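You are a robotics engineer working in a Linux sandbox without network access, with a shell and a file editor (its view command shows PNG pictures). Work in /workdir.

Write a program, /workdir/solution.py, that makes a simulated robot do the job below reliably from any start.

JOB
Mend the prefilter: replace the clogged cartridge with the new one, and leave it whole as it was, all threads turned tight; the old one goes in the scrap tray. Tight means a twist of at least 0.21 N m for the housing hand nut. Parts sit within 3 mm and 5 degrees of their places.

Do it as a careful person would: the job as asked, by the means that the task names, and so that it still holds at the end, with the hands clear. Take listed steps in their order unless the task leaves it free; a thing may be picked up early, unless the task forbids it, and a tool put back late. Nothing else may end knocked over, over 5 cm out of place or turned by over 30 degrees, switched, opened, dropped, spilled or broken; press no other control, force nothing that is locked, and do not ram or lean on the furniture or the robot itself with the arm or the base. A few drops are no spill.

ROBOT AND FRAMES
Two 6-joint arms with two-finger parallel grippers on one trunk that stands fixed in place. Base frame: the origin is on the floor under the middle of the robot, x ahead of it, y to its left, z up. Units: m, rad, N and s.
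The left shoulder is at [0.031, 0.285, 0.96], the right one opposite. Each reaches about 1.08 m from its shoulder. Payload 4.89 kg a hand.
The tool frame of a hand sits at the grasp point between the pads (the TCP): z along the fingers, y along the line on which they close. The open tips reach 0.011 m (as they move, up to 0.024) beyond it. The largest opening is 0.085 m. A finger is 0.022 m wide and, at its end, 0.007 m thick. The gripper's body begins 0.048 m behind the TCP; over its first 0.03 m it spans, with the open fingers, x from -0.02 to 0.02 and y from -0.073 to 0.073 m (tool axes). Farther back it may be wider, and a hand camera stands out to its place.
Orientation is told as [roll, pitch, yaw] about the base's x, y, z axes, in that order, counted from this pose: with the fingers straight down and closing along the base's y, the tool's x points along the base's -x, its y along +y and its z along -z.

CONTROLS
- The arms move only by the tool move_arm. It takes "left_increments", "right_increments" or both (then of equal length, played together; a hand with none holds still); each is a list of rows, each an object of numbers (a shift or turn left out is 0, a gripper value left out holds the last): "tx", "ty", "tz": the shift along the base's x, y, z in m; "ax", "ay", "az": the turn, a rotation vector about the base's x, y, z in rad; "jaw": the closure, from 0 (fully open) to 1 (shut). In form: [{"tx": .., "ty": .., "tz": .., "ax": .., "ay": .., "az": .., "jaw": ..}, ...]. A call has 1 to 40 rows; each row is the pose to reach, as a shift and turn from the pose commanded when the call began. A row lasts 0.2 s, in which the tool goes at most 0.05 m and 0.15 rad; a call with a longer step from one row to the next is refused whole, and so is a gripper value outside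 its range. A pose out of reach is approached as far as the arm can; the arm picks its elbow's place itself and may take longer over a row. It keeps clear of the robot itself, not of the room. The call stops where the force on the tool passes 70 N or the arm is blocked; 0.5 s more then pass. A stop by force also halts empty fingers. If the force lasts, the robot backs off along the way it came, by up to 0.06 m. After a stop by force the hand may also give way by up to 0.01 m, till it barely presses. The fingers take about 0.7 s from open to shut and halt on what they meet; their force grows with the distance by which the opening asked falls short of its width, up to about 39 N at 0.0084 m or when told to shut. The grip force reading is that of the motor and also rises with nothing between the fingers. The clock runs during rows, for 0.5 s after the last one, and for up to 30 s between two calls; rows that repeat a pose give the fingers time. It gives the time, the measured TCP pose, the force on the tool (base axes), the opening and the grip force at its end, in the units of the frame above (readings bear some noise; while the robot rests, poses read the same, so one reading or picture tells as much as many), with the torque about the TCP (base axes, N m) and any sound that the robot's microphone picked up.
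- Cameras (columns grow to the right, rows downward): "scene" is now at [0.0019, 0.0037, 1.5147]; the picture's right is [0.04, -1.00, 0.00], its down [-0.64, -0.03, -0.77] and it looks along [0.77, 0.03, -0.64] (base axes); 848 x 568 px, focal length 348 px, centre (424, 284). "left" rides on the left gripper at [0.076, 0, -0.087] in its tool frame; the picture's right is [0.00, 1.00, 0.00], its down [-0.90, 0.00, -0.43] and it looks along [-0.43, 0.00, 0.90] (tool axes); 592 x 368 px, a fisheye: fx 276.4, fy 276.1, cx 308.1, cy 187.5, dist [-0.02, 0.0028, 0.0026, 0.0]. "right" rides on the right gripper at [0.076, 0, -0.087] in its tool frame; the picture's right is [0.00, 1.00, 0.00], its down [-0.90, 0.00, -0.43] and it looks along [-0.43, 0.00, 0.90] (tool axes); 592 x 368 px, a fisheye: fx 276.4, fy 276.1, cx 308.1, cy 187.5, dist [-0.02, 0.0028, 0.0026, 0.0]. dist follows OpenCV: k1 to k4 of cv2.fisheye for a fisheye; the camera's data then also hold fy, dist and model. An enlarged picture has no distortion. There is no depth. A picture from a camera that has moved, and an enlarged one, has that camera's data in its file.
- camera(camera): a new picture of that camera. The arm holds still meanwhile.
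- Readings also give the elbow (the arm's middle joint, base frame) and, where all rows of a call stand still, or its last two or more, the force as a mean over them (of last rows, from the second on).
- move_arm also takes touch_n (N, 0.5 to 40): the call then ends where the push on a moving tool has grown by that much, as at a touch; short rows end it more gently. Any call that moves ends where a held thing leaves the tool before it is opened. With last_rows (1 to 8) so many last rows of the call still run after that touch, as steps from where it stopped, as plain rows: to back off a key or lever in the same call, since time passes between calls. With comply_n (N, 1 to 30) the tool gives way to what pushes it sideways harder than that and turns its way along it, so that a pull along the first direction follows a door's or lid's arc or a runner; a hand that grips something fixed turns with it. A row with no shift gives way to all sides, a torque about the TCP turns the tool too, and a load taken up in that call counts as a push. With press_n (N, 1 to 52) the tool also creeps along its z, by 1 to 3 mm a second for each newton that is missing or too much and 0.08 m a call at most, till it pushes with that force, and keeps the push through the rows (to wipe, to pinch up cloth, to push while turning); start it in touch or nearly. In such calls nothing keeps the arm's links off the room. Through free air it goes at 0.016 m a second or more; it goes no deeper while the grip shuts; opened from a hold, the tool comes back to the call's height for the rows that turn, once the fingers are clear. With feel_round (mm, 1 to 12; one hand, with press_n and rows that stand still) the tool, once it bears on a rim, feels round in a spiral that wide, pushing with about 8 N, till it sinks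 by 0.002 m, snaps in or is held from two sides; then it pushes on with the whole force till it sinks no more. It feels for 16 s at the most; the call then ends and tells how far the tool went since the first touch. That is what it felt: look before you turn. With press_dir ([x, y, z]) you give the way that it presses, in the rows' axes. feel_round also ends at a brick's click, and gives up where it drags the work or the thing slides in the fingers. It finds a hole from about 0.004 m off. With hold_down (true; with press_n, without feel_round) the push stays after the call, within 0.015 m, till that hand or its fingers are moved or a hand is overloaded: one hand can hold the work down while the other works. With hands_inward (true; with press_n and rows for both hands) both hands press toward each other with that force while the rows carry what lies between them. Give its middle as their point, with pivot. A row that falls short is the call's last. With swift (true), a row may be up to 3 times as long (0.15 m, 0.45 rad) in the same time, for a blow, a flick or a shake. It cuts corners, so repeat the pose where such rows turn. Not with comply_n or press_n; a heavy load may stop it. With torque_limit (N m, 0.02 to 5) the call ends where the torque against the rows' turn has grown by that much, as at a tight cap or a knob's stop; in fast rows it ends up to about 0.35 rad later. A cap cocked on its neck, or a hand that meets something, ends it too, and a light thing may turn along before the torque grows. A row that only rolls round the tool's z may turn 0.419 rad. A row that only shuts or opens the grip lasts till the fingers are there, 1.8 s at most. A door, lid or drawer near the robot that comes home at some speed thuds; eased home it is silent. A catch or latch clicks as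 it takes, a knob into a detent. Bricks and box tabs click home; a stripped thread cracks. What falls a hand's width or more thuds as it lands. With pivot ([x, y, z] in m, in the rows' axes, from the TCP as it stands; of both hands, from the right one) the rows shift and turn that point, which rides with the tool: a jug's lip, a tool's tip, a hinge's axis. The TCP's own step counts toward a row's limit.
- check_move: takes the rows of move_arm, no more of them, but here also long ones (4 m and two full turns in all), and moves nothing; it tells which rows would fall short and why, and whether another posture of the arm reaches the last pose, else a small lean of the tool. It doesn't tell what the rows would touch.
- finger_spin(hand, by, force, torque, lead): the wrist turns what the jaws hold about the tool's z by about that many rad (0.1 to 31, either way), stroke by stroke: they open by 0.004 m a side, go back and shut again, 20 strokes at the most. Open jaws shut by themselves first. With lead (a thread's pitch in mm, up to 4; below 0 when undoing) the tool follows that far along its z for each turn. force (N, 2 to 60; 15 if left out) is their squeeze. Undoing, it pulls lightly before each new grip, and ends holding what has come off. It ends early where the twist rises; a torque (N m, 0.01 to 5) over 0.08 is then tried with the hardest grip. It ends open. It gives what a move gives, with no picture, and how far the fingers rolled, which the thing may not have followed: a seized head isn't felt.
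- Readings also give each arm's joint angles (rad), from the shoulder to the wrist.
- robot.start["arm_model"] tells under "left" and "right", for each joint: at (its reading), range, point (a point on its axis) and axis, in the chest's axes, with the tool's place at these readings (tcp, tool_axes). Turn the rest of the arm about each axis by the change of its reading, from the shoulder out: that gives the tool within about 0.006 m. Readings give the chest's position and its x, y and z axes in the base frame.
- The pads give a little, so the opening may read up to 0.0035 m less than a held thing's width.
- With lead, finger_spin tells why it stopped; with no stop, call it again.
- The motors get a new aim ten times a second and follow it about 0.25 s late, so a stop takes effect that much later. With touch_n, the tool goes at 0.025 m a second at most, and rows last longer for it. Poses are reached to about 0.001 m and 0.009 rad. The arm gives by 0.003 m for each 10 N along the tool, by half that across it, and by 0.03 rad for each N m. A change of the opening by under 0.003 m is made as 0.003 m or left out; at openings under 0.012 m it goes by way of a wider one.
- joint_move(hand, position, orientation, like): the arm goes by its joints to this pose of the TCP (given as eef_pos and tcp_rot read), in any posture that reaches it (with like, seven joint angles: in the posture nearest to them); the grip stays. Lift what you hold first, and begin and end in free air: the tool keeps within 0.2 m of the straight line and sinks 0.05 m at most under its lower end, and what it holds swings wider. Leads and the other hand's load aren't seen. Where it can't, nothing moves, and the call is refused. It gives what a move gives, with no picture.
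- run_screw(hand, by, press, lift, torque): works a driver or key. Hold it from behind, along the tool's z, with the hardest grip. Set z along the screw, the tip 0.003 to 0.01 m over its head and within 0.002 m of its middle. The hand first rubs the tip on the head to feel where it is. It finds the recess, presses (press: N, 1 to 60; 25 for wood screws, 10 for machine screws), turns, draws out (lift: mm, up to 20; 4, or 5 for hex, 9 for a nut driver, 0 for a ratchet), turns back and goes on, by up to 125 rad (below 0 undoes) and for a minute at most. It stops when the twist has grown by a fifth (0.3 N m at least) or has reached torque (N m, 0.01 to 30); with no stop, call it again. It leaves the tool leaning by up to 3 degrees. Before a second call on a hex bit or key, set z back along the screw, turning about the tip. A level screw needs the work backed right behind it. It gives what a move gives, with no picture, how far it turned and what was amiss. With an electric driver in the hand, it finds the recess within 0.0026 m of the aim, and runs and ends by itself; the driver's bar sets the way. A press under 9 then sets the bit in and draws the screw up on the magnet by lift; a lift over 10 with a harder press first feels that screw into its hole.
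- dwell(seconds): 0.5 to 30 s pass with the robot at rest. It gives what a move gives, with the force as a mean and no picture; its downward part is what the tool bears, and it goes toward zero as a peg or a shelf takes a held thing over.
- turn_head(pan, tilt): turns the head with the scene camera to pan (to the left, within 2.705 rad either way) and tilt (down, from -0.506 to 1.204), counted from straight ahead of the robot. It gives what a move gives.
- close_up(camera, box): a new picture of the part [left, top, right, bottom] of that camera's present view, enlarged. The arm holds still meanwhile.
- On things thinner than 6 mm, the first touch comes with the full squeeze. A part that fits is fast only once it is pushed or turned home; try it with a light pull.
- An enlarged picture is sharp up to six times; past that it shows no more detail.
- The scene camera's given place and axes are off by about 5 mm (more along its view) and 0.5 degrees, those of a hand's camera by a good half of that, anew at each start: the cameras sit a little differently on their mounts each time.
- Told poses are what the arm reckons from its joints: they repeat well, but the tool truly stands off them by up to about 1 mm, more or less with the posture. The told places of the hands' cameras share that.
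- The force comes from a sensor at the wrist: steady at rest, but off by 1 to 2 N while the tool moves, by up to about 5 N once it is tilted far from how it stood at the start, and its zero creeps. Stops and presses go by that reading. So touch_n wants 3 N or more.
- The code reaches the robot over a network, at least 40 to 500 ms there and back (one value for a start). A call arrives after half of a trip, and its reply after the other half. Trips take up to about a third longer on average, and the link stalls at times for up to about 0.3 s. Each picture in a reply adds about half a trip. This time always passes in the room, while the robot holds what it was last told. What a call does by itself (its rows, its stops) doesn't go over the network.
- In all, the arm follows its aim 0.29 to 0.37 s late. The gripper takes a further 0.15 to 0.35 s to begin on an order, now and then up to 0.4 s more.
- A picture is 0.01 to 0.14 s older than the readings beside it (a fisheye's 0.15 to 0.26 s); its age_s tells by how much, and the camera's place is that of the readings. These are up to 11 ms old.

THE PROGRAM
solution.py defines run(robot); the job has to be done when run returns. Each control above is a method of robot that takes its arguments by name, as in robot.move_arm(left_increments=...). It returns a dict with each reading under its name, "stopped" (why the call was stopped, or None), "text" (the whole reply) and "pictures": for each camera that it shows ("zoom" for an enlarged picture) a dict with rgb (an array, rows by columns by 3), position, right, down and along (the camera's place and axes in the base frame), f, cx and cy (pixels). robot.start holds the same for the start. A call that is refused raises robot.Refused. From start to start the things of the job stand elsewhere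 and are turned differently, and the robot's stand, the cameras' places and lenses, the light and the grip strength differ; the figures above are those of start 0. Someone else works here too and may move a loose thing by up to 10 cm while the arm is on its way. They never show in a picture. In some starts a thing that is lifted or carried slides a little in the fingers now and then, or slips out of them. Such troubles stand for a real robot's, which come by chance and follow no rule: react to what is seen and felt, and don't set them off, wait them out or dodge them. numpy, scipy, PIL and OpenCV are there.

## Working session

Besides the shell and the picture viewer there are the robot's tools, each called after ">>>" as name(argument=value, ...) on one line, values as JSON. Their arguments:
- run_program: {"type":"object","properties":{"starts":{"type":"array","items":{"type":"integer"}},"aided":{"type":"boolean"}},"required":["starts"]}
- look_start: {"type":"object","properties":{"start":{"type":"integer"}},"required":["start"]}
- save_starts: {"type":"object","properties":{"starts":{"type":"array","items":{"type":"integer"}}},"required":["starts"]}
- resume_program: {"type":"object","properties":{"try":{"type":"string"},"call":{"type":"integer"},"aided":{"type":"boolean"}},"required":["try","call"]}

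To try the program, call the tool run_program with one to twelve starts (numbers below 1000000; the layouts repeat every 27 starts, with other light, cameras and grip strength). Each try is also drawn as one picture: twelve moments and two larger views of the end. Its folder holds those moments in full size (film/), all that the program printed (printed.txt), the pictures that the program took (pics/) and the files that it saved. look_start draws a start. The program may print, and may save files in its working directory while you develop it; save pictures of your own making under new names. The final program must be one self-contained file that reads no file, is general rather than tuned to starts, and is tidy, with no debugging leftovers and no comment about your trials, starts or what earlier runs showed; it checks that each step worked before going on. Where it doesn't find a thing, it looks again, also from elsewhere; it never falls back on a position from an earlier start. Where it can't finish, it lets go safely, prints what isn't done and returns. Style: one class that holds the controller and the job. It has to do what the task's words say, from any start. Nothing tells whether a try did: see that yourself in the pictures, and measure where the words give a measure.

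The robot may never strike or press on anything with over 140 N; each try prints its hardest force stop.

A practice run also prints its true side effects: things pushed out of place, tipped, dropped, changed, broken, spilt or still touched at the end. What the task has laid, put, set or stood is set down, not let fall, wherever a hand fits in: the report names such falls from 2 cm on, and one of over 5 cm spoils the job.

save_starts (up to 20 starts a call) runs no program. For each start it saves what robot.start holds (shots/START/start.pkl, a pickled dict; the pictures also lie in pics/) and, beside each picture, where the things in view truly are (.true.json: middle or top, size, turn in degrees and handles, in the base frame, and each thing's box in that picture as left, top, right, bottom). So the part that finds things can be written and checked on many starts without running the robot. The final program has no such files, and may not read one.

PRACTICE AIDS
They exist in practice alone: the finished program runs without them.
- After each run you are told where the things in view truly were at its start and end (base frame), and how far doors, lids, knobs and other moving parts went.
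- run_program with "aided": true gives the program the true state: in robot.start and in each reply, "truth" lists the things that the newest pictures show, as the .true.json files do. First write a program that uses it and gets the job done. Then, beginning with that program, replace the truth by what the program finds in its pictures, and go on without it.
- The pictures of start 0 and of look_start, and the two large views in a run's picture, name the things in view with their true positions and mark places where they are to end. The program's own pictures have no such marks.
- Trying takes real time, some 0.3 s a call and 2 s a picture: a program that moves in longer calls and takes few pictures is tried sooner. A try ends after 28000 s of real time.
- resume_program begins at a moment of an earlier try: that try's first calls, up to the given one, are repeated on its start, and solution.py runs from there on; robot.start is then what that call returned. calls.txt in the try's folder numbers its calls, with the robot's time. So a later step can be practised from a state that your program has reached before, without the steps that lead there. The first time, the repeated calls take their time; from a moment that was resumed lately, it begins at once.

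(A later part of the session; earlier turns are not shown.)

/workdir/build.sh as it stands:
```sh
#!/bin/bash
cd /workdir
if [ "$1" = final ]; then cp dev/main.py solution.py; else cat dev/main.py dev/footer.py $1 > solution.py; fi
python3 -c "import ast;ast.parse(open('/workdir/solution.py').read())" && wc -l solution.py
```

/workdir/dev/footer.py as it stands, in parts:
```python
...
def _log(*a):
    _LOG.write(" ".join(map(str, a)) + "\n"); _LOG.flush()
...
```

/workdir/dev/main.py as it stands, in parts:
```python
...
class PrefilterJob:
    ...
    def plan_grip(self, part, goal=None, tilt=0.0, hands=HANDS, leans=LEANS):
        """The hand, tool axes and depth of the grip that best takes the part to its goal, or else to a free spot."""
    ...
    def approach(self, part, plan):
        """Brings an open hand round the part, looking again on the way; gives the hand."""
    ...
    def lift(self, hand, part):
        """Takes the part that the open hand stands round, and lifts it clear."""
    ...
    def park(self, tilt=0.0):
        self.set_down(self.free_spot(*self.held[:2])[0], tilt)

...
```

View /workdir/runs/034_start127/film.png

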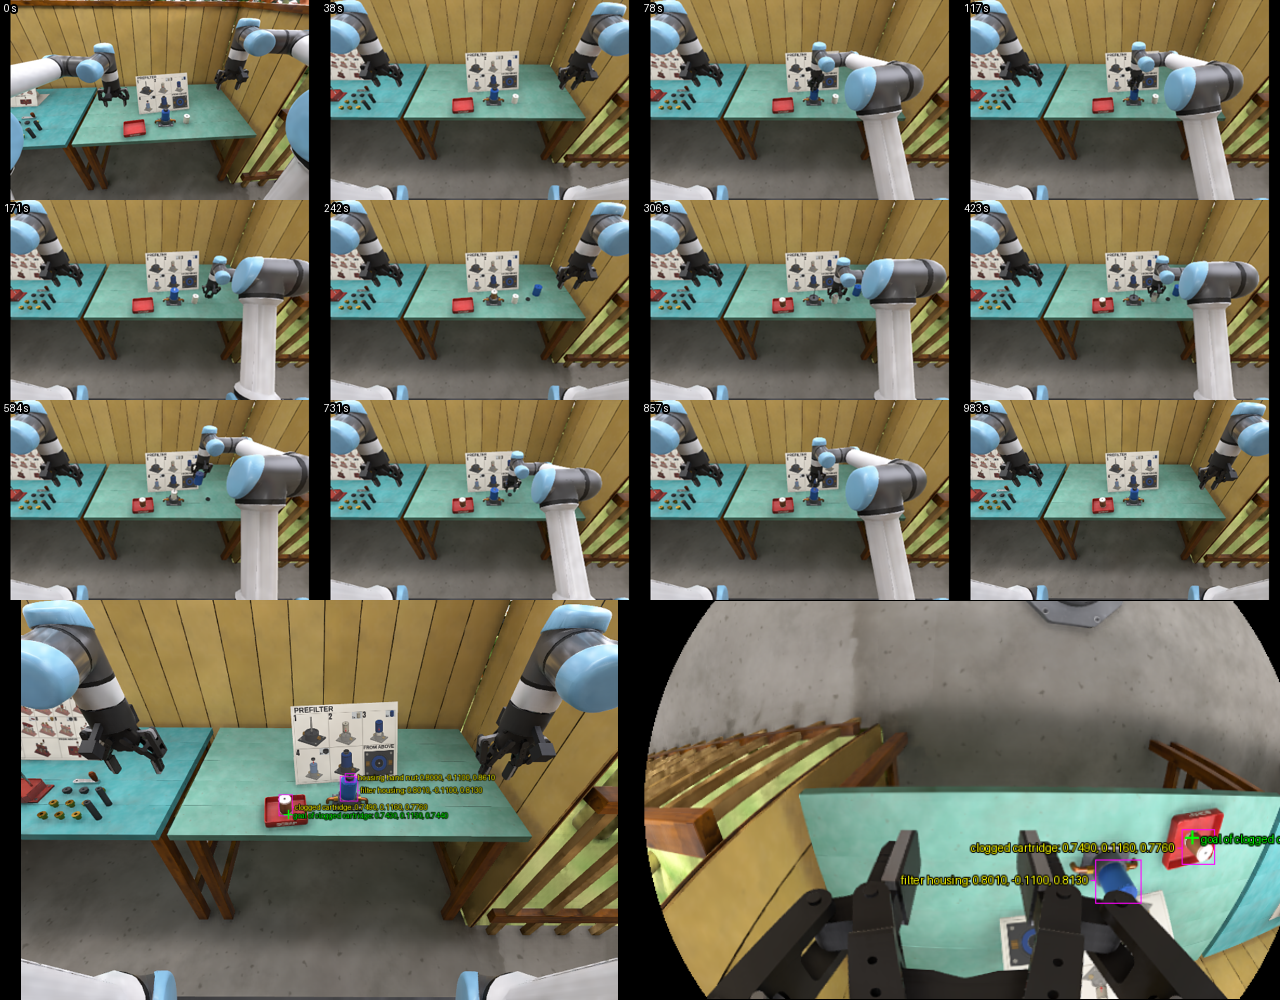

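View /workdir/runs/035_start134/film.png

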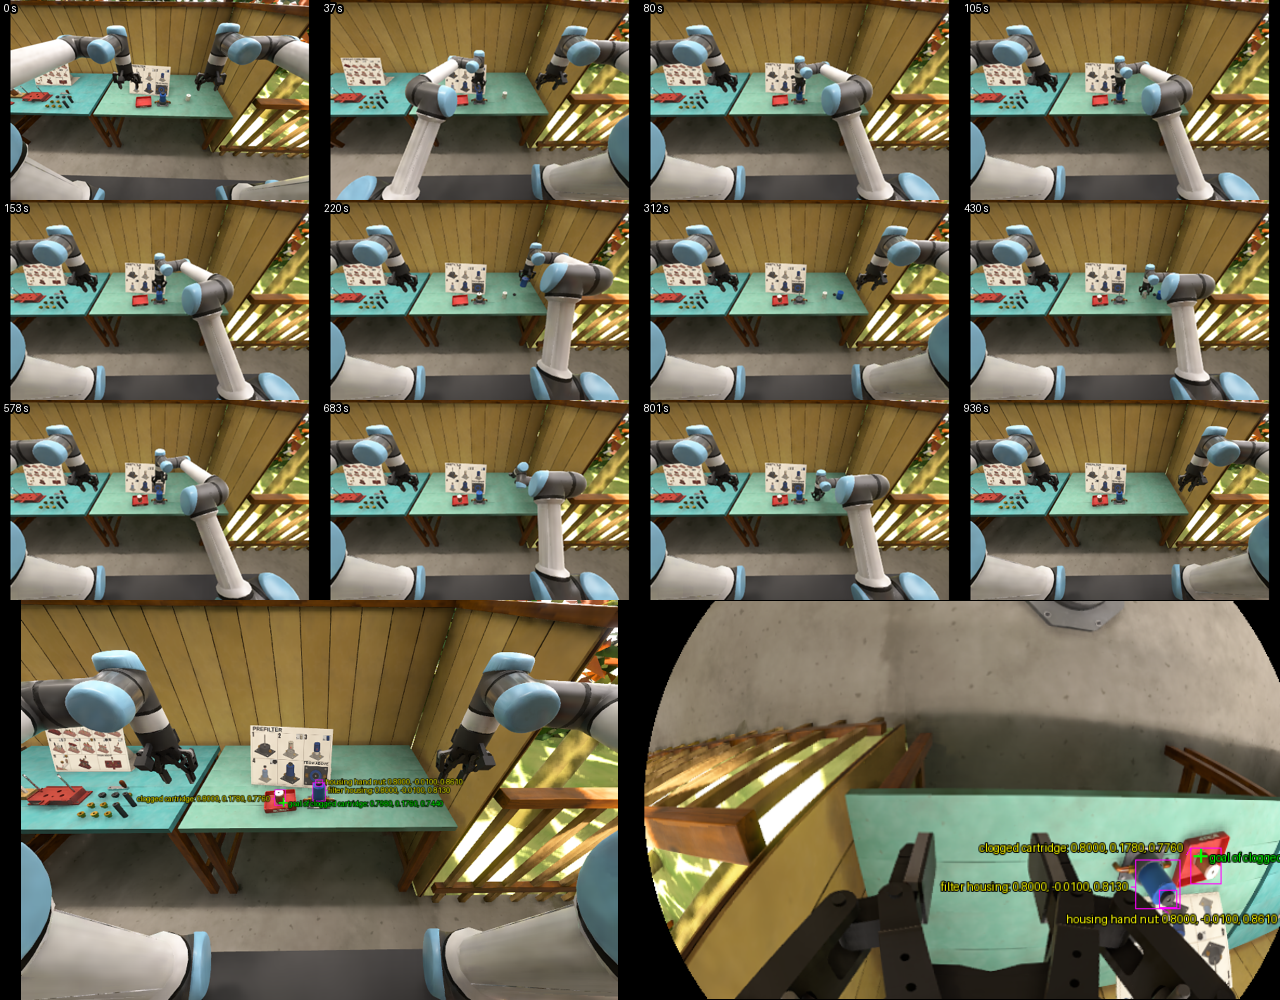

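```bash
cd /workdir && sed -n 1,100p runs/035_start134/log.txt | cut -c1-200
```

```text
case [0.8001, -0.0099, 0.7401] 547.2
#1 549.1 let_go>set_jaws R p[0.8757,-0.3263,0.9222] r[-0.002,0.006,-0.051] F[0.7,-0.4,-0.4] Tz-0.01 w0.016
#2 552.8 rest>travel>go R p[0.51,-0.39,1.1201] r[0.002,-0.006,0.004] F[1.1,-0.3,-0.6] Tz-0.01 w0.016
#3  viewpoints>overview>look close_up {'camera': 'scene','box': [237,241,616,353]}
     tray True [0.801, 0.179, 0.77] [0.14, 0.142] None pipes [0.02, -1.0, 0.0]
     match housing [0.8661, -0.0099, 0.8181] [0.0, 0.0, 1.0] score 0.45 err [65.1, 0.1, -33.9]
#4  inspect>close_look>look close_up {'camera': 'scene','box': [405,245,455,295]}
     fit housing [0.8433, -0.0086, 0.8181] axis [0.0, 0.0] q 0.54 moved [-22.8, 1.3, 0.0] ERR [42.3, 1.4, -33.9] tilt 0
     match housing [0.8433, -0.0086, 0.8181] [0.0, 0.0, 1.0] score 0.71 err [42.3, 1.4, -33.9]
     match hand nut [0.9831, -0.3519, 0.7591] [0.0, 0.0, 1.0] score 1.00 err [-9.9, 8.1, 0.1]
#5  inspect>close_look>look close_up {'camera': 'scene','box': [499,242,549,292]}
     fit hand nut [0.9843, -0.3522, 0.7591] axis [0.0, 0.0] q 0.56 moved [1.2, -0.3, 0.0] ERR [-8.7, 7.8, 0.1] tilt 180
     match hand nut [0.9843, -0.3522, 0.7591] [0.0, 0.0, 1.0] score 1.00 err [-8.7, 7.8, 0.1]
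     match hand nut [0.9793, -0.3507, 0.7593] [-0.7, 0.23, 0.68] score 0.92 err [-13.7, 9.3, 0.3]
#6  inspect>close_look>look close_up {'camera': 'scene','box': [503,244,553,294]}
     fit hand nut [0.983, -0.3492, 0.7593] axis [0.679, 0.335] q 0.51 moved [-0.1, 2.7, 0.0] ERR [-10.0, 10.8, 0.3] tilt 180
     match hand nut [0.983, -0.3492, 0.7593] [0.68, 0.34, 0.65] score 0.73 err [-10.0, 10.8, 0.3]
     match hand nut [0.7891, 0.0441, 0.7593] [0.73, 0.0, 0.68] score 0.38 err [-203.9, 404.1, 0.3]
#7  inspect>close_look>look close_up {'camera': 'scene','box': [398,278,448,328]}
     fit hand nut [0.7907, 0.054, 0.7593] axis [0.732, 0.067] q 0.59 moved [5.6, 9.9, 0.0] ERR [-202.3, 414.0, 0.3] tilt 180
     match hand nut [0.7907, 0.054, 0.7593] [0.73, 0.07, 0.68] score 0.22 err [-202.3, 414.0, 0.3]
     match hand nut [0.7891, -0.0639, 0.7593] [0.73, 0.0, 0.68] score 0.34 err [-203.9, 296.1, 0.3]
#8  inspect>close_look>look close_up {'camera': 'scene','box': [429,278,479,328]}
     fit hand nut [0.7914, -0.0754, 0.7593] axis [0.734, -0.026] q 0.64 moved [6.3, -11.5, 0.0] ERR [-201.6, 284.6, 0.3] tilt 180
     match hand nut [0.7914, -0.0754, 0.7593] [0.73, -0.03, 0.68] score 0.11 err [-201.6, 284.6, 0.3]
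     match hand nut [0.9749, -0.3502, 0.7561] [-0.95, 0.31, 0.0] score 0.95 err [-18.1, 9.8, -2.9]
#9  inspect>close_look>look close_up {'camera': 'scene','box': [504,242,554,292]}
     fit hand nut [0.9736, -0.3499, 0.7561] axis [-1.0, 0.02] q 0.41 moved [-6.6, 2.0, -0.0] ERR [-19.4, 10.1, -2.9] tilt 180
     match hand nut [0.9736, -0.3499, 0.7561] [-1.0, 0.02, -0.02] score 0.91 err [-19.4, 10.1, -2.9]
     match hand nut [1.1374, 0.3823, 0.7561] [-0.31, 0.95, 0.0] score 0.31 err [144.4, 742.3, -2.9]
#10  inspect>close_look>look close_up {'camera': 'scene','box': [325,220,375,270]}
     fit hand nut [1.1451, 0.3729, 0.7561] axis [0.285, -0.958] q 0.37 moved [6.0, -4.2, -0.0] ERR [152.1, 732.9, -2.9] tilt 180
     match hand nut [1.1451, 0.3729, 0.7561] [0.29, -0.96, -0.02] score 0.39 err [152.1, 732.9, -2.9]
     match hand nut [0.7731, -0.0524, 0.7561] [0.0, 1.0, 0.0] score 0.28 err [-219.9, 307.6, -2.9]
     match hand nut [0.9921, -0.3549, 0.7401] [0.0, 0.0, -1.0] score 0.99 err [-0.9, 5.1, -18.9]
#11  inspect>close_look>look close_up {'camera': 'scene','box': [499,242,549,292]}
     fit hand nut [0.9948, -0.3559, 0.7401] axis [0.0, 0.0] q 0.80 moved [2.7, -1.0, 0.0] ERR [1.8, 4.1, -18.9] tilt 180
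     match hand nut [0.9948, -0.3559, 0.7401] [0.0, 0.0, -1.0] score 1.00 err [1.8, 4.1, -18.9]
     match clogged cartridge [0.8061, 0.1791, 0.8081] [0.0, 0.0, 1.0] score 0.85 err [6.1, 1.1, 0.1]
#12  inspect>close_look>look close_up {'camera': 'scene','box': [350,260,400,310]}
     fit clogged cartridge [0.7999, 0.1786, 0.8081] axis [0.0, 0.0] q 0.70 moved [-6.2, -0.5, 0.0] ERR [-0.1, 0.6, 0.1] tilt 0
     match clogged cartridge [0.7999, 0.1786, 0.8081] [0.0, 0.0, 1.0] score 0.73 err [-0.1, 0.6, 0.1]
#13 567.9 approach>hover>set_jaws R p[0.5101,-0.3899,1.12] r[0.002,-0.006,0.004] F[0.8,0.1,-1.0] Tz0.0 w0.0756
#14 572.3 hover>travel>go R p[0.8424,-0.0088,0.9228] r[-0.005,-0.077,0.309] F[-0.4,0.1,-0.9] Tz0.0 w0.0756
#15 575.8 hover>descend>feel_to R p[0.8428,-0.009,0.8582] r[-0.005,-0.077,0.309] F[1.1,-0.1,-0.1] Tz0.01 w0.0756
#16  inspect>close_look>look close_up {'camera': 'right','box': [199,81,400,278]}
     fit housing [0.837, -0.0089, 0.8157] axis [0.0, 0.0] q 0.30 moved [-6.3, -0.2, -2.4] ERR [36.0, 1.1, -36.3] tilt 0
Could not yet put the housing back: the right camera does not find the housing where it should be
#17 578.4 travel>rise>go R p[0.8427,-0.0094,0.9232] r[-0.005,-0.077,0.309] F[0.6,-0.1,-0.7] Tz-0.02 w0.0756
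#18 582.8 rest>travel>go R p[0.5101,-0.3891,1.1199] r[0.0,0.0,0.0] F[0.7,0.1,-1.1] Tz0.0 w0.0756
#19  viewpoints>overview>look close_up {'camera': 'scene','box': [237,241,616,353]}
     tray True [0.801, 0.179, 0.77] [0.139, 0.142] [0.798, 0.176, 0.755] pipes [0.02, -1.0, 0.0]
     match housing [0.8661, -0.0099, 0.8181] [0.0, 0.0, 1.0] score 0.46 err [65.1, 0.1, -33.9]
#20  inspect>close_look>look close_up {'camera': 'scene','box': [405,245,455,295]}
     fit housing [0.8406, -0.0114, 0.8181] axis [0.0, 0.0] q 0.49 moved [-25.5, -1.5, 0.0] ERR [39.6, -1.4, -33.9] tilt 0
     match housing [0.8406, -0.0114, 0.8181] [0.0, 0.0, 1.0] score 0.61 err [39.6, -1.4, -33.9]
     match housing [0.8901, -0.0009, 0.8181] [0.0, 0.0, 1.0] score 0.13 err [89.1, 9.1, -33.9]
     match housing [0.9141, -0.0099, 0.7689] [1.0, 0.0, 0.0] score 0.50 err [113.1, 0.1, -83.1]
#21  inspect>close_look>look close_up {'camera': 'scene','box': [409,248,459,298]}
     fit housing [0.8227, -0.0105, 0.7689] axis [-0.999, 0.036] q 0.47 moved [-52.3, -0.6, 0.0] ERR [21.7, -0.5, -83.1] tilt 0
     match housing [0.8227, -0.0105, 0.7689] [-1.0, 0.04, 0.03] score 0.35 err [21.7, -0.5, -83.1]
     match housing [0.9351, -0.0099, 0.7689] [1.0, 0.0, 0.0] score 0.36 err [134.1, 0.1, -83.1]
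#22  inspect>close_look>look close_up {'camera': 'scene','box': [410,244,460,294]}
     fit housing [0.8845, -0.0413, 0.7689] axis [-0.026, -1.0] q 0.26 moved [-11.5, -31.4, 0.0] ERR [83.5, -31.3, -83.1] tilt 0
     match housing [0.8845, -0.0413, 0.7689] [-0.03, -1.0, -0.01] score 0.08 err [83.5, -31.3, -83.1]
     match housing [0.845, 0.0122, 0.7689] [-0.31, 0.95, 0.0] score 0.20 err [44.0, 22.2, -83.1]
     match housing [0.8661, -0.0099, 0.7401] [0.0, 0.0, -1.0] score 0.46 err [65.1, 0.1, -111.9]
#23  inspect>close_look>look close_up {'camera': 'scene','box': [405,245,455,295]}
     fit housing [0.8477, -0.0115, 0.7401] axis [0.0, 0.0] q 0.37 moved [-18.4, -1.6, 0.0] ERR [46.7, -1.5, -111.9] tilt 0
     match housing [0.8477, -0.0115, 0.7401] [0.0, 0.0, -1.0] score 0.50 err [46.7, -1.5, -111.9]
     match housing [0.8901, -0.0009, 0.7401] [0.0, 0.0, -1.0] score 0.13 err [89.1, 9.1, -111.9]
#24  inspect>close_look>look close_up {'camera': 'scene','box': [404,245,454,295]}
     fit housing [0.8001, -0.0102, 0.8527] axis [0.0, 0.0] q 0.74 moved [0.0, -0.3, -19.4] ERR [-0.9, -0.2, 0.7] tilt 0
     match hand nut [0.9831, -0.3519, 0.7591] [0.0, 0.0, 1.0] score 1.00 err [-9.9, 8.1, 0.1]
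#25  inspect>close_look>look close_up {'camera': 'scene','box': [499,242,549,292]}
     fit hand nut [0.9833, -0.3493, 0.7591] axis [0.0, 0.0] q 0.52 moved [0.2, 2.6, 0.0] ERR [-9.7, 10.7, 0.1] tilt 180
     match hand nut [0.9833, -0.3493, 0.7591] [0.0, 0.0, 1.0] score 0.77 err [-9.7, 10.7, 0.1]
     match hand nut [0.7461, -0.0459, 0.7591] [0.0, 0.0, 1.0] score 0.23 err [-246.9, 314.1, 0.1]
     match hand nut [0.9793, -0.3507, 0.7593] [-0.7, 0.23, 0.68] score 0.92 err [-13.7, 9.3, 0.3]
#26  inspect>close_look>look close_up {'camera': 'scene','box': [503,244,553,294]}
     fit hand nut [1.0006, -0.351, 0.7593] axis [0.632, 0.309] q 0.33 moved [17.5, 1.0, 0.0] ERR [7.6, 9.0, 0.3] tilt 180
     match hand nut [1.0006, -0.351, 0.7593] [0.63, 0.31, 0.71] score 0.33 err [7.6, 9.0, 0.3]
     match hand nut [0.7891, 0.0441, 0.7593] [0.73, 0.0, 0.68] score 0.39 err [-203.9, 404.1, 0.3]
#27  inspect>close_look>look close_up {'camera': 'scene','box': [398,278,448,328]}
     fit hand nut [0.7908, 0.0556, 0.7593] axis [0.723, 0.079] q 0.61 moved [5.7, 11.5, 0.0] ERR [-202.2, 415.6, 0.3] tilt 180
     match hand nut [0.7908, 0.0556, 0.7593] [0.72, 0.08, 0.69] score 0.26 err [-202.2, 415.6, 0.3]
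     match hand nut [0.7891, -0.0639, 0.7593] [0.73, 0.0, 0.68] score 0.33 err [-203.9, 296.1, 0.3]
#28  inspect>close_look>look close_up {'camera': 'scene','box': [429,278,479,328]}
     fit hand nut [0.7913, -0.0752, 0.7593] axis [0.725, 0.006] q 0.61 moved [6.2, -11.3, 0.0] ERR [-201.7, 284.8, 0.3] tilt 180
     match hand nut [0.7913, -0.0752, 0.7593] [0.73, 0.01, 0.69] score 0.12 err [-201.7, 284.8, 0.3]
     match hand nut [0.9749, -0.3502, 0.7561] [-0.95, 0.31, 0.0] score 0.95 err [-18.1, 9.8, -2.9]
#29  inspect>close_look>look close_up {'camera': 'scene','box': [504,242,554,292]}
     fit hand nut [0.984, -0.3491, 0.7561] axis [0.987, 0.154] q 0.42 moved [3.9, 2.8, -0.0] ERR [-9.0, 10.9, -2.9] tilt 180
     match hand nut [0.984, -0.3491, 0.7561] [0.99, 0.15, 0.04] score 0.80 err [-9.0, 10.9, -2.9]
     match hand nut [1.1374, 0.3823, 0.7561] [-0.31, 0.95, 0.0] score 0.30 err [144.4, 742.3, -2.9]
#30  inspect>close_look>look close_up {'camera': 'scene','box': [325,220,375,270]}
     fit hand nut [1.1452, 0.373, 0.7561] axis [0.295, -0.955] q 0.45 moved [6.1, -4.0, -0.0] ERR [152.2, 733.0, -2.9] tilt 180
     match hand nut [1.1452, 0.373, 0.7561] [0.29, -0.96, -0.03] score 0.38 err [152.2, 733.0, -2.9]
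     match hand nut [0.7731, -0.0554, 0.7561] [0.0, 1.0, 0.0] score 0.30 err [-219.9, 304.6, -2.9]
#31  inspect>close_look>look close_up {'camera': 'scene','box': [433,280,483,330]}
```

```bash
cd /workdir && grep -n -E "^Done|Could not" runs/031_start134/log.txt | cut -c1-160 | head -20; grep -n "^#312 " runs/031_start134/log.txt | cut -c1-200; sed -n 100,135p runs/035_start134/log.txt | cut -c1-200
```

```text
27:Done: find the filter
43:Done: check the second hand's camera
104:Done: undo the hand nut
142:Done: take the housing off
240:Could not yet put the clogged cartridge in the scrap tray: the clogged cartridge is not to be seen
290:Could not yet put the clogged cartridge in the scrap tray: the clogged cartridge is not to be seen
340:Could not yet put the clogged cartridge in the scrap tray: the clogged cartridge is not to be seen
390:Could not yet put the clogged cartridge in the scrap tray: the clogged cartridge is not to be seen
440:Could not yet put the clogged cartridge in the scrap tray: the clogged cartridge is not to be seen
490:Could not yet put the clogged cartridge in the scrap tray: the clogged cartridge is not to be seen
529:Done: fit the new cartridge
570:Done: put the housing back
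594:Could not yet screw the hand nut tight: the hand nut has slipped out of the fingers
676:Could not yet screw the hand nut tight: the right arm was stopped: stopped in row 14 (right hand): the arm was blocked; the commanded pose is now the measur
709:Could not yet screw the hand nut tight: the right arm was stopped: stopped in row 14 (right hand): the arm was blocked; the commanded pose is now the measur
742:Could not yet screw the hand nut tight: the right arm was stopped: stopped in row 15 (right hand): the arm was blocked (forearm on something outside); the c
775:Could not yet screw the hand nut tight: the right arm was stopped: stopped in row 14 (right hand): the arm was blocked; the commanded pose is now the measur
808:Could not yet screw the hand nut tight: the right arm was stopped: stopped in row 14 (right hand): the arm was blocked; the commanded pose is now the measur
812:Done: take the hands clear
593:#312 546.1 carry>travel>go R p[0.8759,-0.3263,0.9219] r[-0.003,0.005,-0.051] F[0.6,-0.7,-0.2] Tz0.0 w0.0 STOP stopped in row 7 (right hand): the held thing left the tool; the commanded pose is now
#31  inspect>close_look>look close_up {'camera': 'scene','box': [433,280,483,330]}
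     fit hand nut [0.7659, -0.0635, 0.7561] axis [-0.018, 0.997] q 0.45 moved [-7.2, -2.6, -0.0] ERR [-227.1, 296.5, -2.9] tilt 180
     match hand nut [0.7659, -0.0635, 0.7561] [-0.02, 1.0, -0.07] score -0.16 err [-227.1, 296.5, -2.9]
     match hand nut [0.9921, -0.3549, 0.7401] [0.0, 0.0, -1.0] score 0.99 err [-0.9, 5.1, -18.9]
#32  inspect>close_look>look close_up {'camera': 'scene','box': [499,242,549,292]}
     fit hand nut [0.9949, -0.3559, 0.7401] axis [0.0, 0.0] q 0.80 moved [2.8, -1.0, 0.0] ERR [1.9, 4.1, -18.9] tilt 180
     match hand nut [0.9949, -0.3559, 0.7401] [0.0, 0.0, -1.0] score 1.00 err [1.9, 4.1, -18.9]
     match clogged cartridge [0.8061, 0.1791, 0.8081] [0.0, 0.0, 1.0] score 0.85 err [6.1, 1.1, 0.1]
#33  inspect>close_look>look close_up {'camera': 'scene','box': [350,260,400,310]}
     fit clogged cartridge [0.7999, 0.1786, 0.8081] axis [0.0, 0.0] q 0.70 moved [-6.2, -0.5, 0.0] ERR [-0.1, 0.6, 0.1] tilt 0
     match clogged cartridge [0.7999, 0.1786, 0.8081] [0.0, 0.0, 1.0] score 0.71 err [-0.1, 0.6, 0.1]
#34 602.9 approach>hover>set_jaws R p[0.5102,-0.389,1.1198] r[0.0,0.0,0.0] F[0.9,0.3,-1.0] Tz0.0 w0.0756
#35 607.0 hover>travel>go R p[0.8003,-0.0105,0.9228] r[0.005,0.002,0.313] F[0.5,-0.9,-0.5] Tz0.0 w0.0756
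#36 608.5 hover>descend>feel_to R p[0.8,-0.0106,0.9091] r[0.005,0.002,0.313] F[0.5,-0.1,-0.3] Tz0.01 w0.0756
#37  inspect>close_look>look close_up {'camera': 'right','box': [221,98,382,262]}
     fit housing [0.8006, -0.0096, 0.8519] axis [0.0, 0.0] q 0.72 moved [0.5, 0.6, -0.7] ERR [-0.4, 0.4, -0.1] tilt 0
#38 610.8 put_on>approach>go R p[0.8003,-0.0094,0.9088] r[-0.004,0.003,0.313] F[1.1,-0.5,-0.5] Tz0.02 w0.0756
#39 614.5 approach>descend>feel_to R p[0.8005,-0.0094,0.8401] r[-0.004,0.003,0.313] F[0.9,0.3,-0.9] Tz0.02 w0.0756
#40  inspect>close_look>look close_up {'camera': 'right','box': [184,121,405,342]}
     fit housing [0.8004, -0.0095, 0.8513] axis [0.0, 0.0] q 0.77 moved [-0.1, 0.1, -0.7] ERR [-0.6, 0.5, -0.7] tilt 0
#41 616.3 put_on>approach>go R p[0.8004,-0.0102,0.8391] r[0.002,-0.002,0.32] F[0.8,0.5,-0.8] Tz0.01 w0.0756
#42 618.5 put_on>lift>set_jaws R p[0.8003,-0.01,0.8392] r[0.0,-0.002,0.32] F[0.8,0.5,-0.7] Tz0.02 w0.0572
#43 620.0 put_on>lift>feel_to R p[0.8003,-0.0099,0.8536] r[0.0,-0.002,0.32] F[0.5,-0.2,-1.7] Tz0.0 w0.0572
#44 623.0 lift>rise>go R p[0.8002,-0.0099,0.9604] r[0.0,-0.002,0.32] F[0.9,-0.1,-1.8] Tz-0.01 w0.0572
#45 624.3 carry>travel>go R p[0.8002,-0.0099,0.9602] r[0.0,-0.002,0.311] F[0.9,-0.3,-1.8] Tz-0.02 w0.0572
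#46  inspect_hold>close_look>look close_up {'camera': 'right','box': [172,102,417,335]}
     fit housing [0.8006, -0.009, 0.9723] axis [-0.008, -0.003] q 0.78 moved [0.6, 0.9, 10.3] ERR [0.6, 1.0, -0.7] tilt 0
#47 627.2 slide_on>line_up>go R p[0.8004,-0.0106,0.9453] r[0.004,0.007,0.311] F[0.5,-0.3,-0.4] Tz0.01 w0.0572
#48 628.6 slide_on>line_up>go R p[0.7994,-0.0108,0.9462] r[0.004,0.007,0.311] F[1.3,-0.3,-0.9] Tz0.0 w0.0572
#49 634.1 put_on>slide_on>feel_to R p[0.7995,-0.0105,0.8392] r[-0.002,0.004,0.31] F[1.1,-0.2,0.4] Tz0.02 w0.0572 STOP stopped in row 7 (right hand): the force on the tool changed by as much as was ask
#50 635.3 put_on>slide_on>feel_to R p[0.7998,-0.0104,0.8392] r[0.0,0.0,0.311] F[-0.4,-3.1,10.7] Tz0.03 w0.0572
#51 637.6 slide_on>release>set_jaws R p[0.7997,-0.0105,0.8391] r[0.0,0.0,0.311] F[1.0,-0.3,-0.4] Tz0.02 w0.076
#52 639.4 stands_at>rise>go R p[0.7999,-0.0104,0.9017] r[0.0,0.0,0.311] F[1.5,0.4,-0.3] Tz0.01 w0.076
#53  inspect>close_look>look close_up {'camera': 'right','box': [222,102,382,266]}
     fit housing [0.8, -0.0097, 0.8518] axis [0.0, 0.0] q 0.76 moved [-0.1, 0.2, -0.3] ERR [-0.0, 0.3, -0.2] tilt 0
Done: put the housing back
```

```bash
cd /workdir && for r in 031_start125 031_start128 031_start129 030_start118 031_start124; do echo == $r; grep -n -B1 -E "slipped" runs/$r/log.txt | grep -E "#[0-9]+ |slipped" | cut -c1-120; grep -E "fit (housing|new cartridge|clogged cartridge|hand nut).*axis \[-?(0\.[3-9]|1\.0)" runs/$r/log.txt | grep -E "q 0.[6-9]" | head -3 | cut -c1-140; done
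```

```text
== 031_start125
131-#94 210.4 lift>rise>go L p[0.8493,0.0387,0.9392] r[-0.005,-0.089,-0.314] F[0.1,0.2,0.3] Tz-0.01 w0.0056 STOP stopped
132:Could not yet take the housing off: the housing has slipped out of the fingers
== 031_start128
297-#187 365.3 carry>travel>go R p[0.8435,-0.1851,0.9609] r[0.0,-0.082,0.211] F[-0.2,-0.2,0.2] Tz0.02 w0.0412 STOP stopp
298:Could not yet put the housing back: the housing has slipped out of the fingers
== 031_start129
275-#177 388.2 lift>rise>go L p[0.859,0.4533,0.962] r[0.002,-0.086,0.208] F[0.1,-0.1,-0.5] Tz0.0 w0.0464 STOP stopped in
276:Could not yet put the housing back: the housing has slipped out of the fingers
     fit housing [0.7132, -0.0269, 0.7965] axis [-0.864, 0.5] q 0.79 moved [0.8, -0.3, 11.3] 
     fit housing [0.7138, -0.0235, 0.7699] axis [-0.862, 0.508] q 0.83 moved [-35.0, 20.2, 0.0] 
     fit housing [0.7135, -0.0252, 0.77] axis [-0.867, 0.498] q 0.86 moved [-0.7, -1.5, 0.1] 
== 030_start118
176-#123 272.6 carry>travel>go L p[0.7896,0.0457,0.9475] r[-0.006,-0.161,-0.335] F[0.9,-0.7,0.4] Tz0.0 w0.0197 STOP stop
177:Could not yet put the clogged cartridge in the scrap tray: the clogged cartridge has slipped out of the fingers
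     fit clogged cartridge [0.6937, -0.0706, 0.7618] axis [-0.706, 0.708] q 0.82 moved [-28.0, 21.4, -0.0] 
     fit clogged cartridge [0.695, -0.0702, 0.7604] axis [-0.697, 0.717] q 0.87 moved [1.0, 0.7, -1.4] 
     fit clogged cartridge [0.6951, -0.0704, 0.7601] axis [-0.695, 0.719] q 0.85 moved [0.1, -0.2, -0.2] 
== 031_start124
93-#69 164.4 carry>travel>go R p[0.8578,-0.1888,0.9218] r[0.004,0.002,0.101] F[0.0,-0.2,-0.5] Tz0.01 w0.0 STOP stopped i
94:Could not yet undo the hand nut: the hand nut has slipped out of the fingers
190-#105 229.7 carry>descend>feel_to R p[0.8575,-0.3569,0.8553] r[0.0,0.002,-0.101] F[0.0,0.2,0.1] Tz-0.01 w0.023 STOP s
191:Could not yet take the housing off: the housing has slipped out of the fingers
534-#230 443.3 lift>rise>go R p[0.7971,-0.3933,0.8763] r[-0.005,-0.796,0.62] F[-0.5,-0.2,-1.9] Tz-0.02 w0.0 STOP stopped
535:Could not yet put the housing back: the housing has slipped out of the fingers
612-#263 507.6 carry>travel>go R p[0.8443,-0.297,0.959] r[-0.016,0.328,-1.555] F[0.2,0.3,-0.1] Tz0.0 w0.0036 STOP stoppe
613:Could not yet put the housing back: the housing has slipped out of the fingers
     fit hand nut [0.7925, 0.0049, 0.7593] axis [0.728, 0.018] q 0.61 moved [7.3, 8.0, 0.0] 
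     fit housing [0.7847, -0.4018, 0.7689] axis [-0.817, -0.577] q 0.80 moved [-33.5, -23.5, 0.0] 
     fit hand nut [0.7985, -0.3755, 0.7593] axis [0.452, -0.566] q 0.65 moved [16.2, -15.3, 0.0] 
```

```bash
cd /workdir && python3 dev/mkresume.py 030_start118:123 031_start129:177 && cat >> dev/resume_extra.py <<'EOF'
_grips = grips
_ENDS = [True]
def grips(part, axis):
    ways = _grips(part, axis)
    return ways[-2:] if _ENDS[0] and abs(axis[2]) < 0.2 else ways
_rel = PrefilterJob.release
def _rel2(self):
    _ENDS[0] = False
    return _rel(self)
PrefilterJob.release = _rel2
_su = PrefilterJob.stand_up
def _su2(self, part):
    if _ENDS[0]:
        plan = self.plan_grip(part, tilt=np.pi / 2)
        _log("BY ENDS plan", plan)
        if plan:
            self.lift(self.approach(part, plan), part)
            self.park(np.pi / 2)
            return
        _ENDS[0] = False
    return _su(self, part)
PrefilterJob.stand_up = _su2
_att = PrefilterJob.attempt
_CNT = [0]
def _att2(self, name, step):
    _CNT[0] += 1
    return _att(self, name, step) if _CNT[0] == 1 or "clear" in name else True
PrefilterJob.attempt = _att2
EOF
./build.sh dev/resume_extra.py
```

```text
1284 solution.py
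030_start118:123 272.6 [0.7997, -0.11, 0.74] 4 {'clogged cartridge'}
031_start129:177 388.2 [0.8507, 0.0404, 0.7411] 6 {'housing'}
1312 solution.py
```

>>> resume_program(try="030_start118", call=123, aided=true)

```text
start 118: the program ran to its end; ended at 352 s after 45 calls; force stops 0; side effects: none; picture: runs/036_start118/film.png
truly, at the start (base frame, m): new cartridge middle [0.713, -0.21, 0.772], turned 43.0 degrees; filter housing middle [0.8, -0.11, 0.813], turned -90.0 degrees; housing hand nut middle [0.8, -0.11, 0.861], turned -90.0 degrees; scrap tray inside top [0.782, 0.143, 0.744], turned -5.0 degrees; scrap tray middle [0.782, 0.143, 0.755], turned -95.0 degrees
truly, at the end (base frame, m): new cartridge middle [0.713, -0.21, 0.772], turned 43.0 degrees; filter housing middle [0.839, -0.329, 0.779], turned -108.0 degrees; housing hand nut middle [0.869, -0.242, 0.749], turned 112.0 degrees; clogged cartridge middle [0.782, 0.144, 0.765], turned 60.0 degrees; scrap tray inside top [0.782, 0.143, 0.744], turned -5.0 degrees
```

>>> resume_program(try="031_start129", call=177, aided=true)

```text
start 129: the program ran to its end; ended at 764 s after 178 calls; force stops 0; side effects: none; picture: runs/037_start129/film.png
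truly, at the start (base frame, m): new cartridge middle [0.887, -0.226, 0.772], turned -26.0 degrees; filter housing middle [0.85, 0.04, 0.813], turned -90.0 degrees; housing hand nut middle [0.85, 0.04, 0.861], turned -90.0 degrees; scrap tray inside top [0.795, 0.281, 0.744], turned 7.0 degrees
truly, at the end (base frame, m): new cartridge middle [0.85, 0.04, 0.806], turned -8.0 degrees; filter housing middle [0.85, 0.04, 0.813], turned -110.0 degrees; housing hand nut middle [0.849, 0.166, 0.749], turned 92.0 degrees; clogged cartridge middle [0.803, 0.285, 0.776], turned -72.0 degrees; scrap tray inside top [0.795, 0.281, 0.744], turned 7.0 degrees
#86 Could not yet put the housing back: the housing has slipped out of the fingers
```

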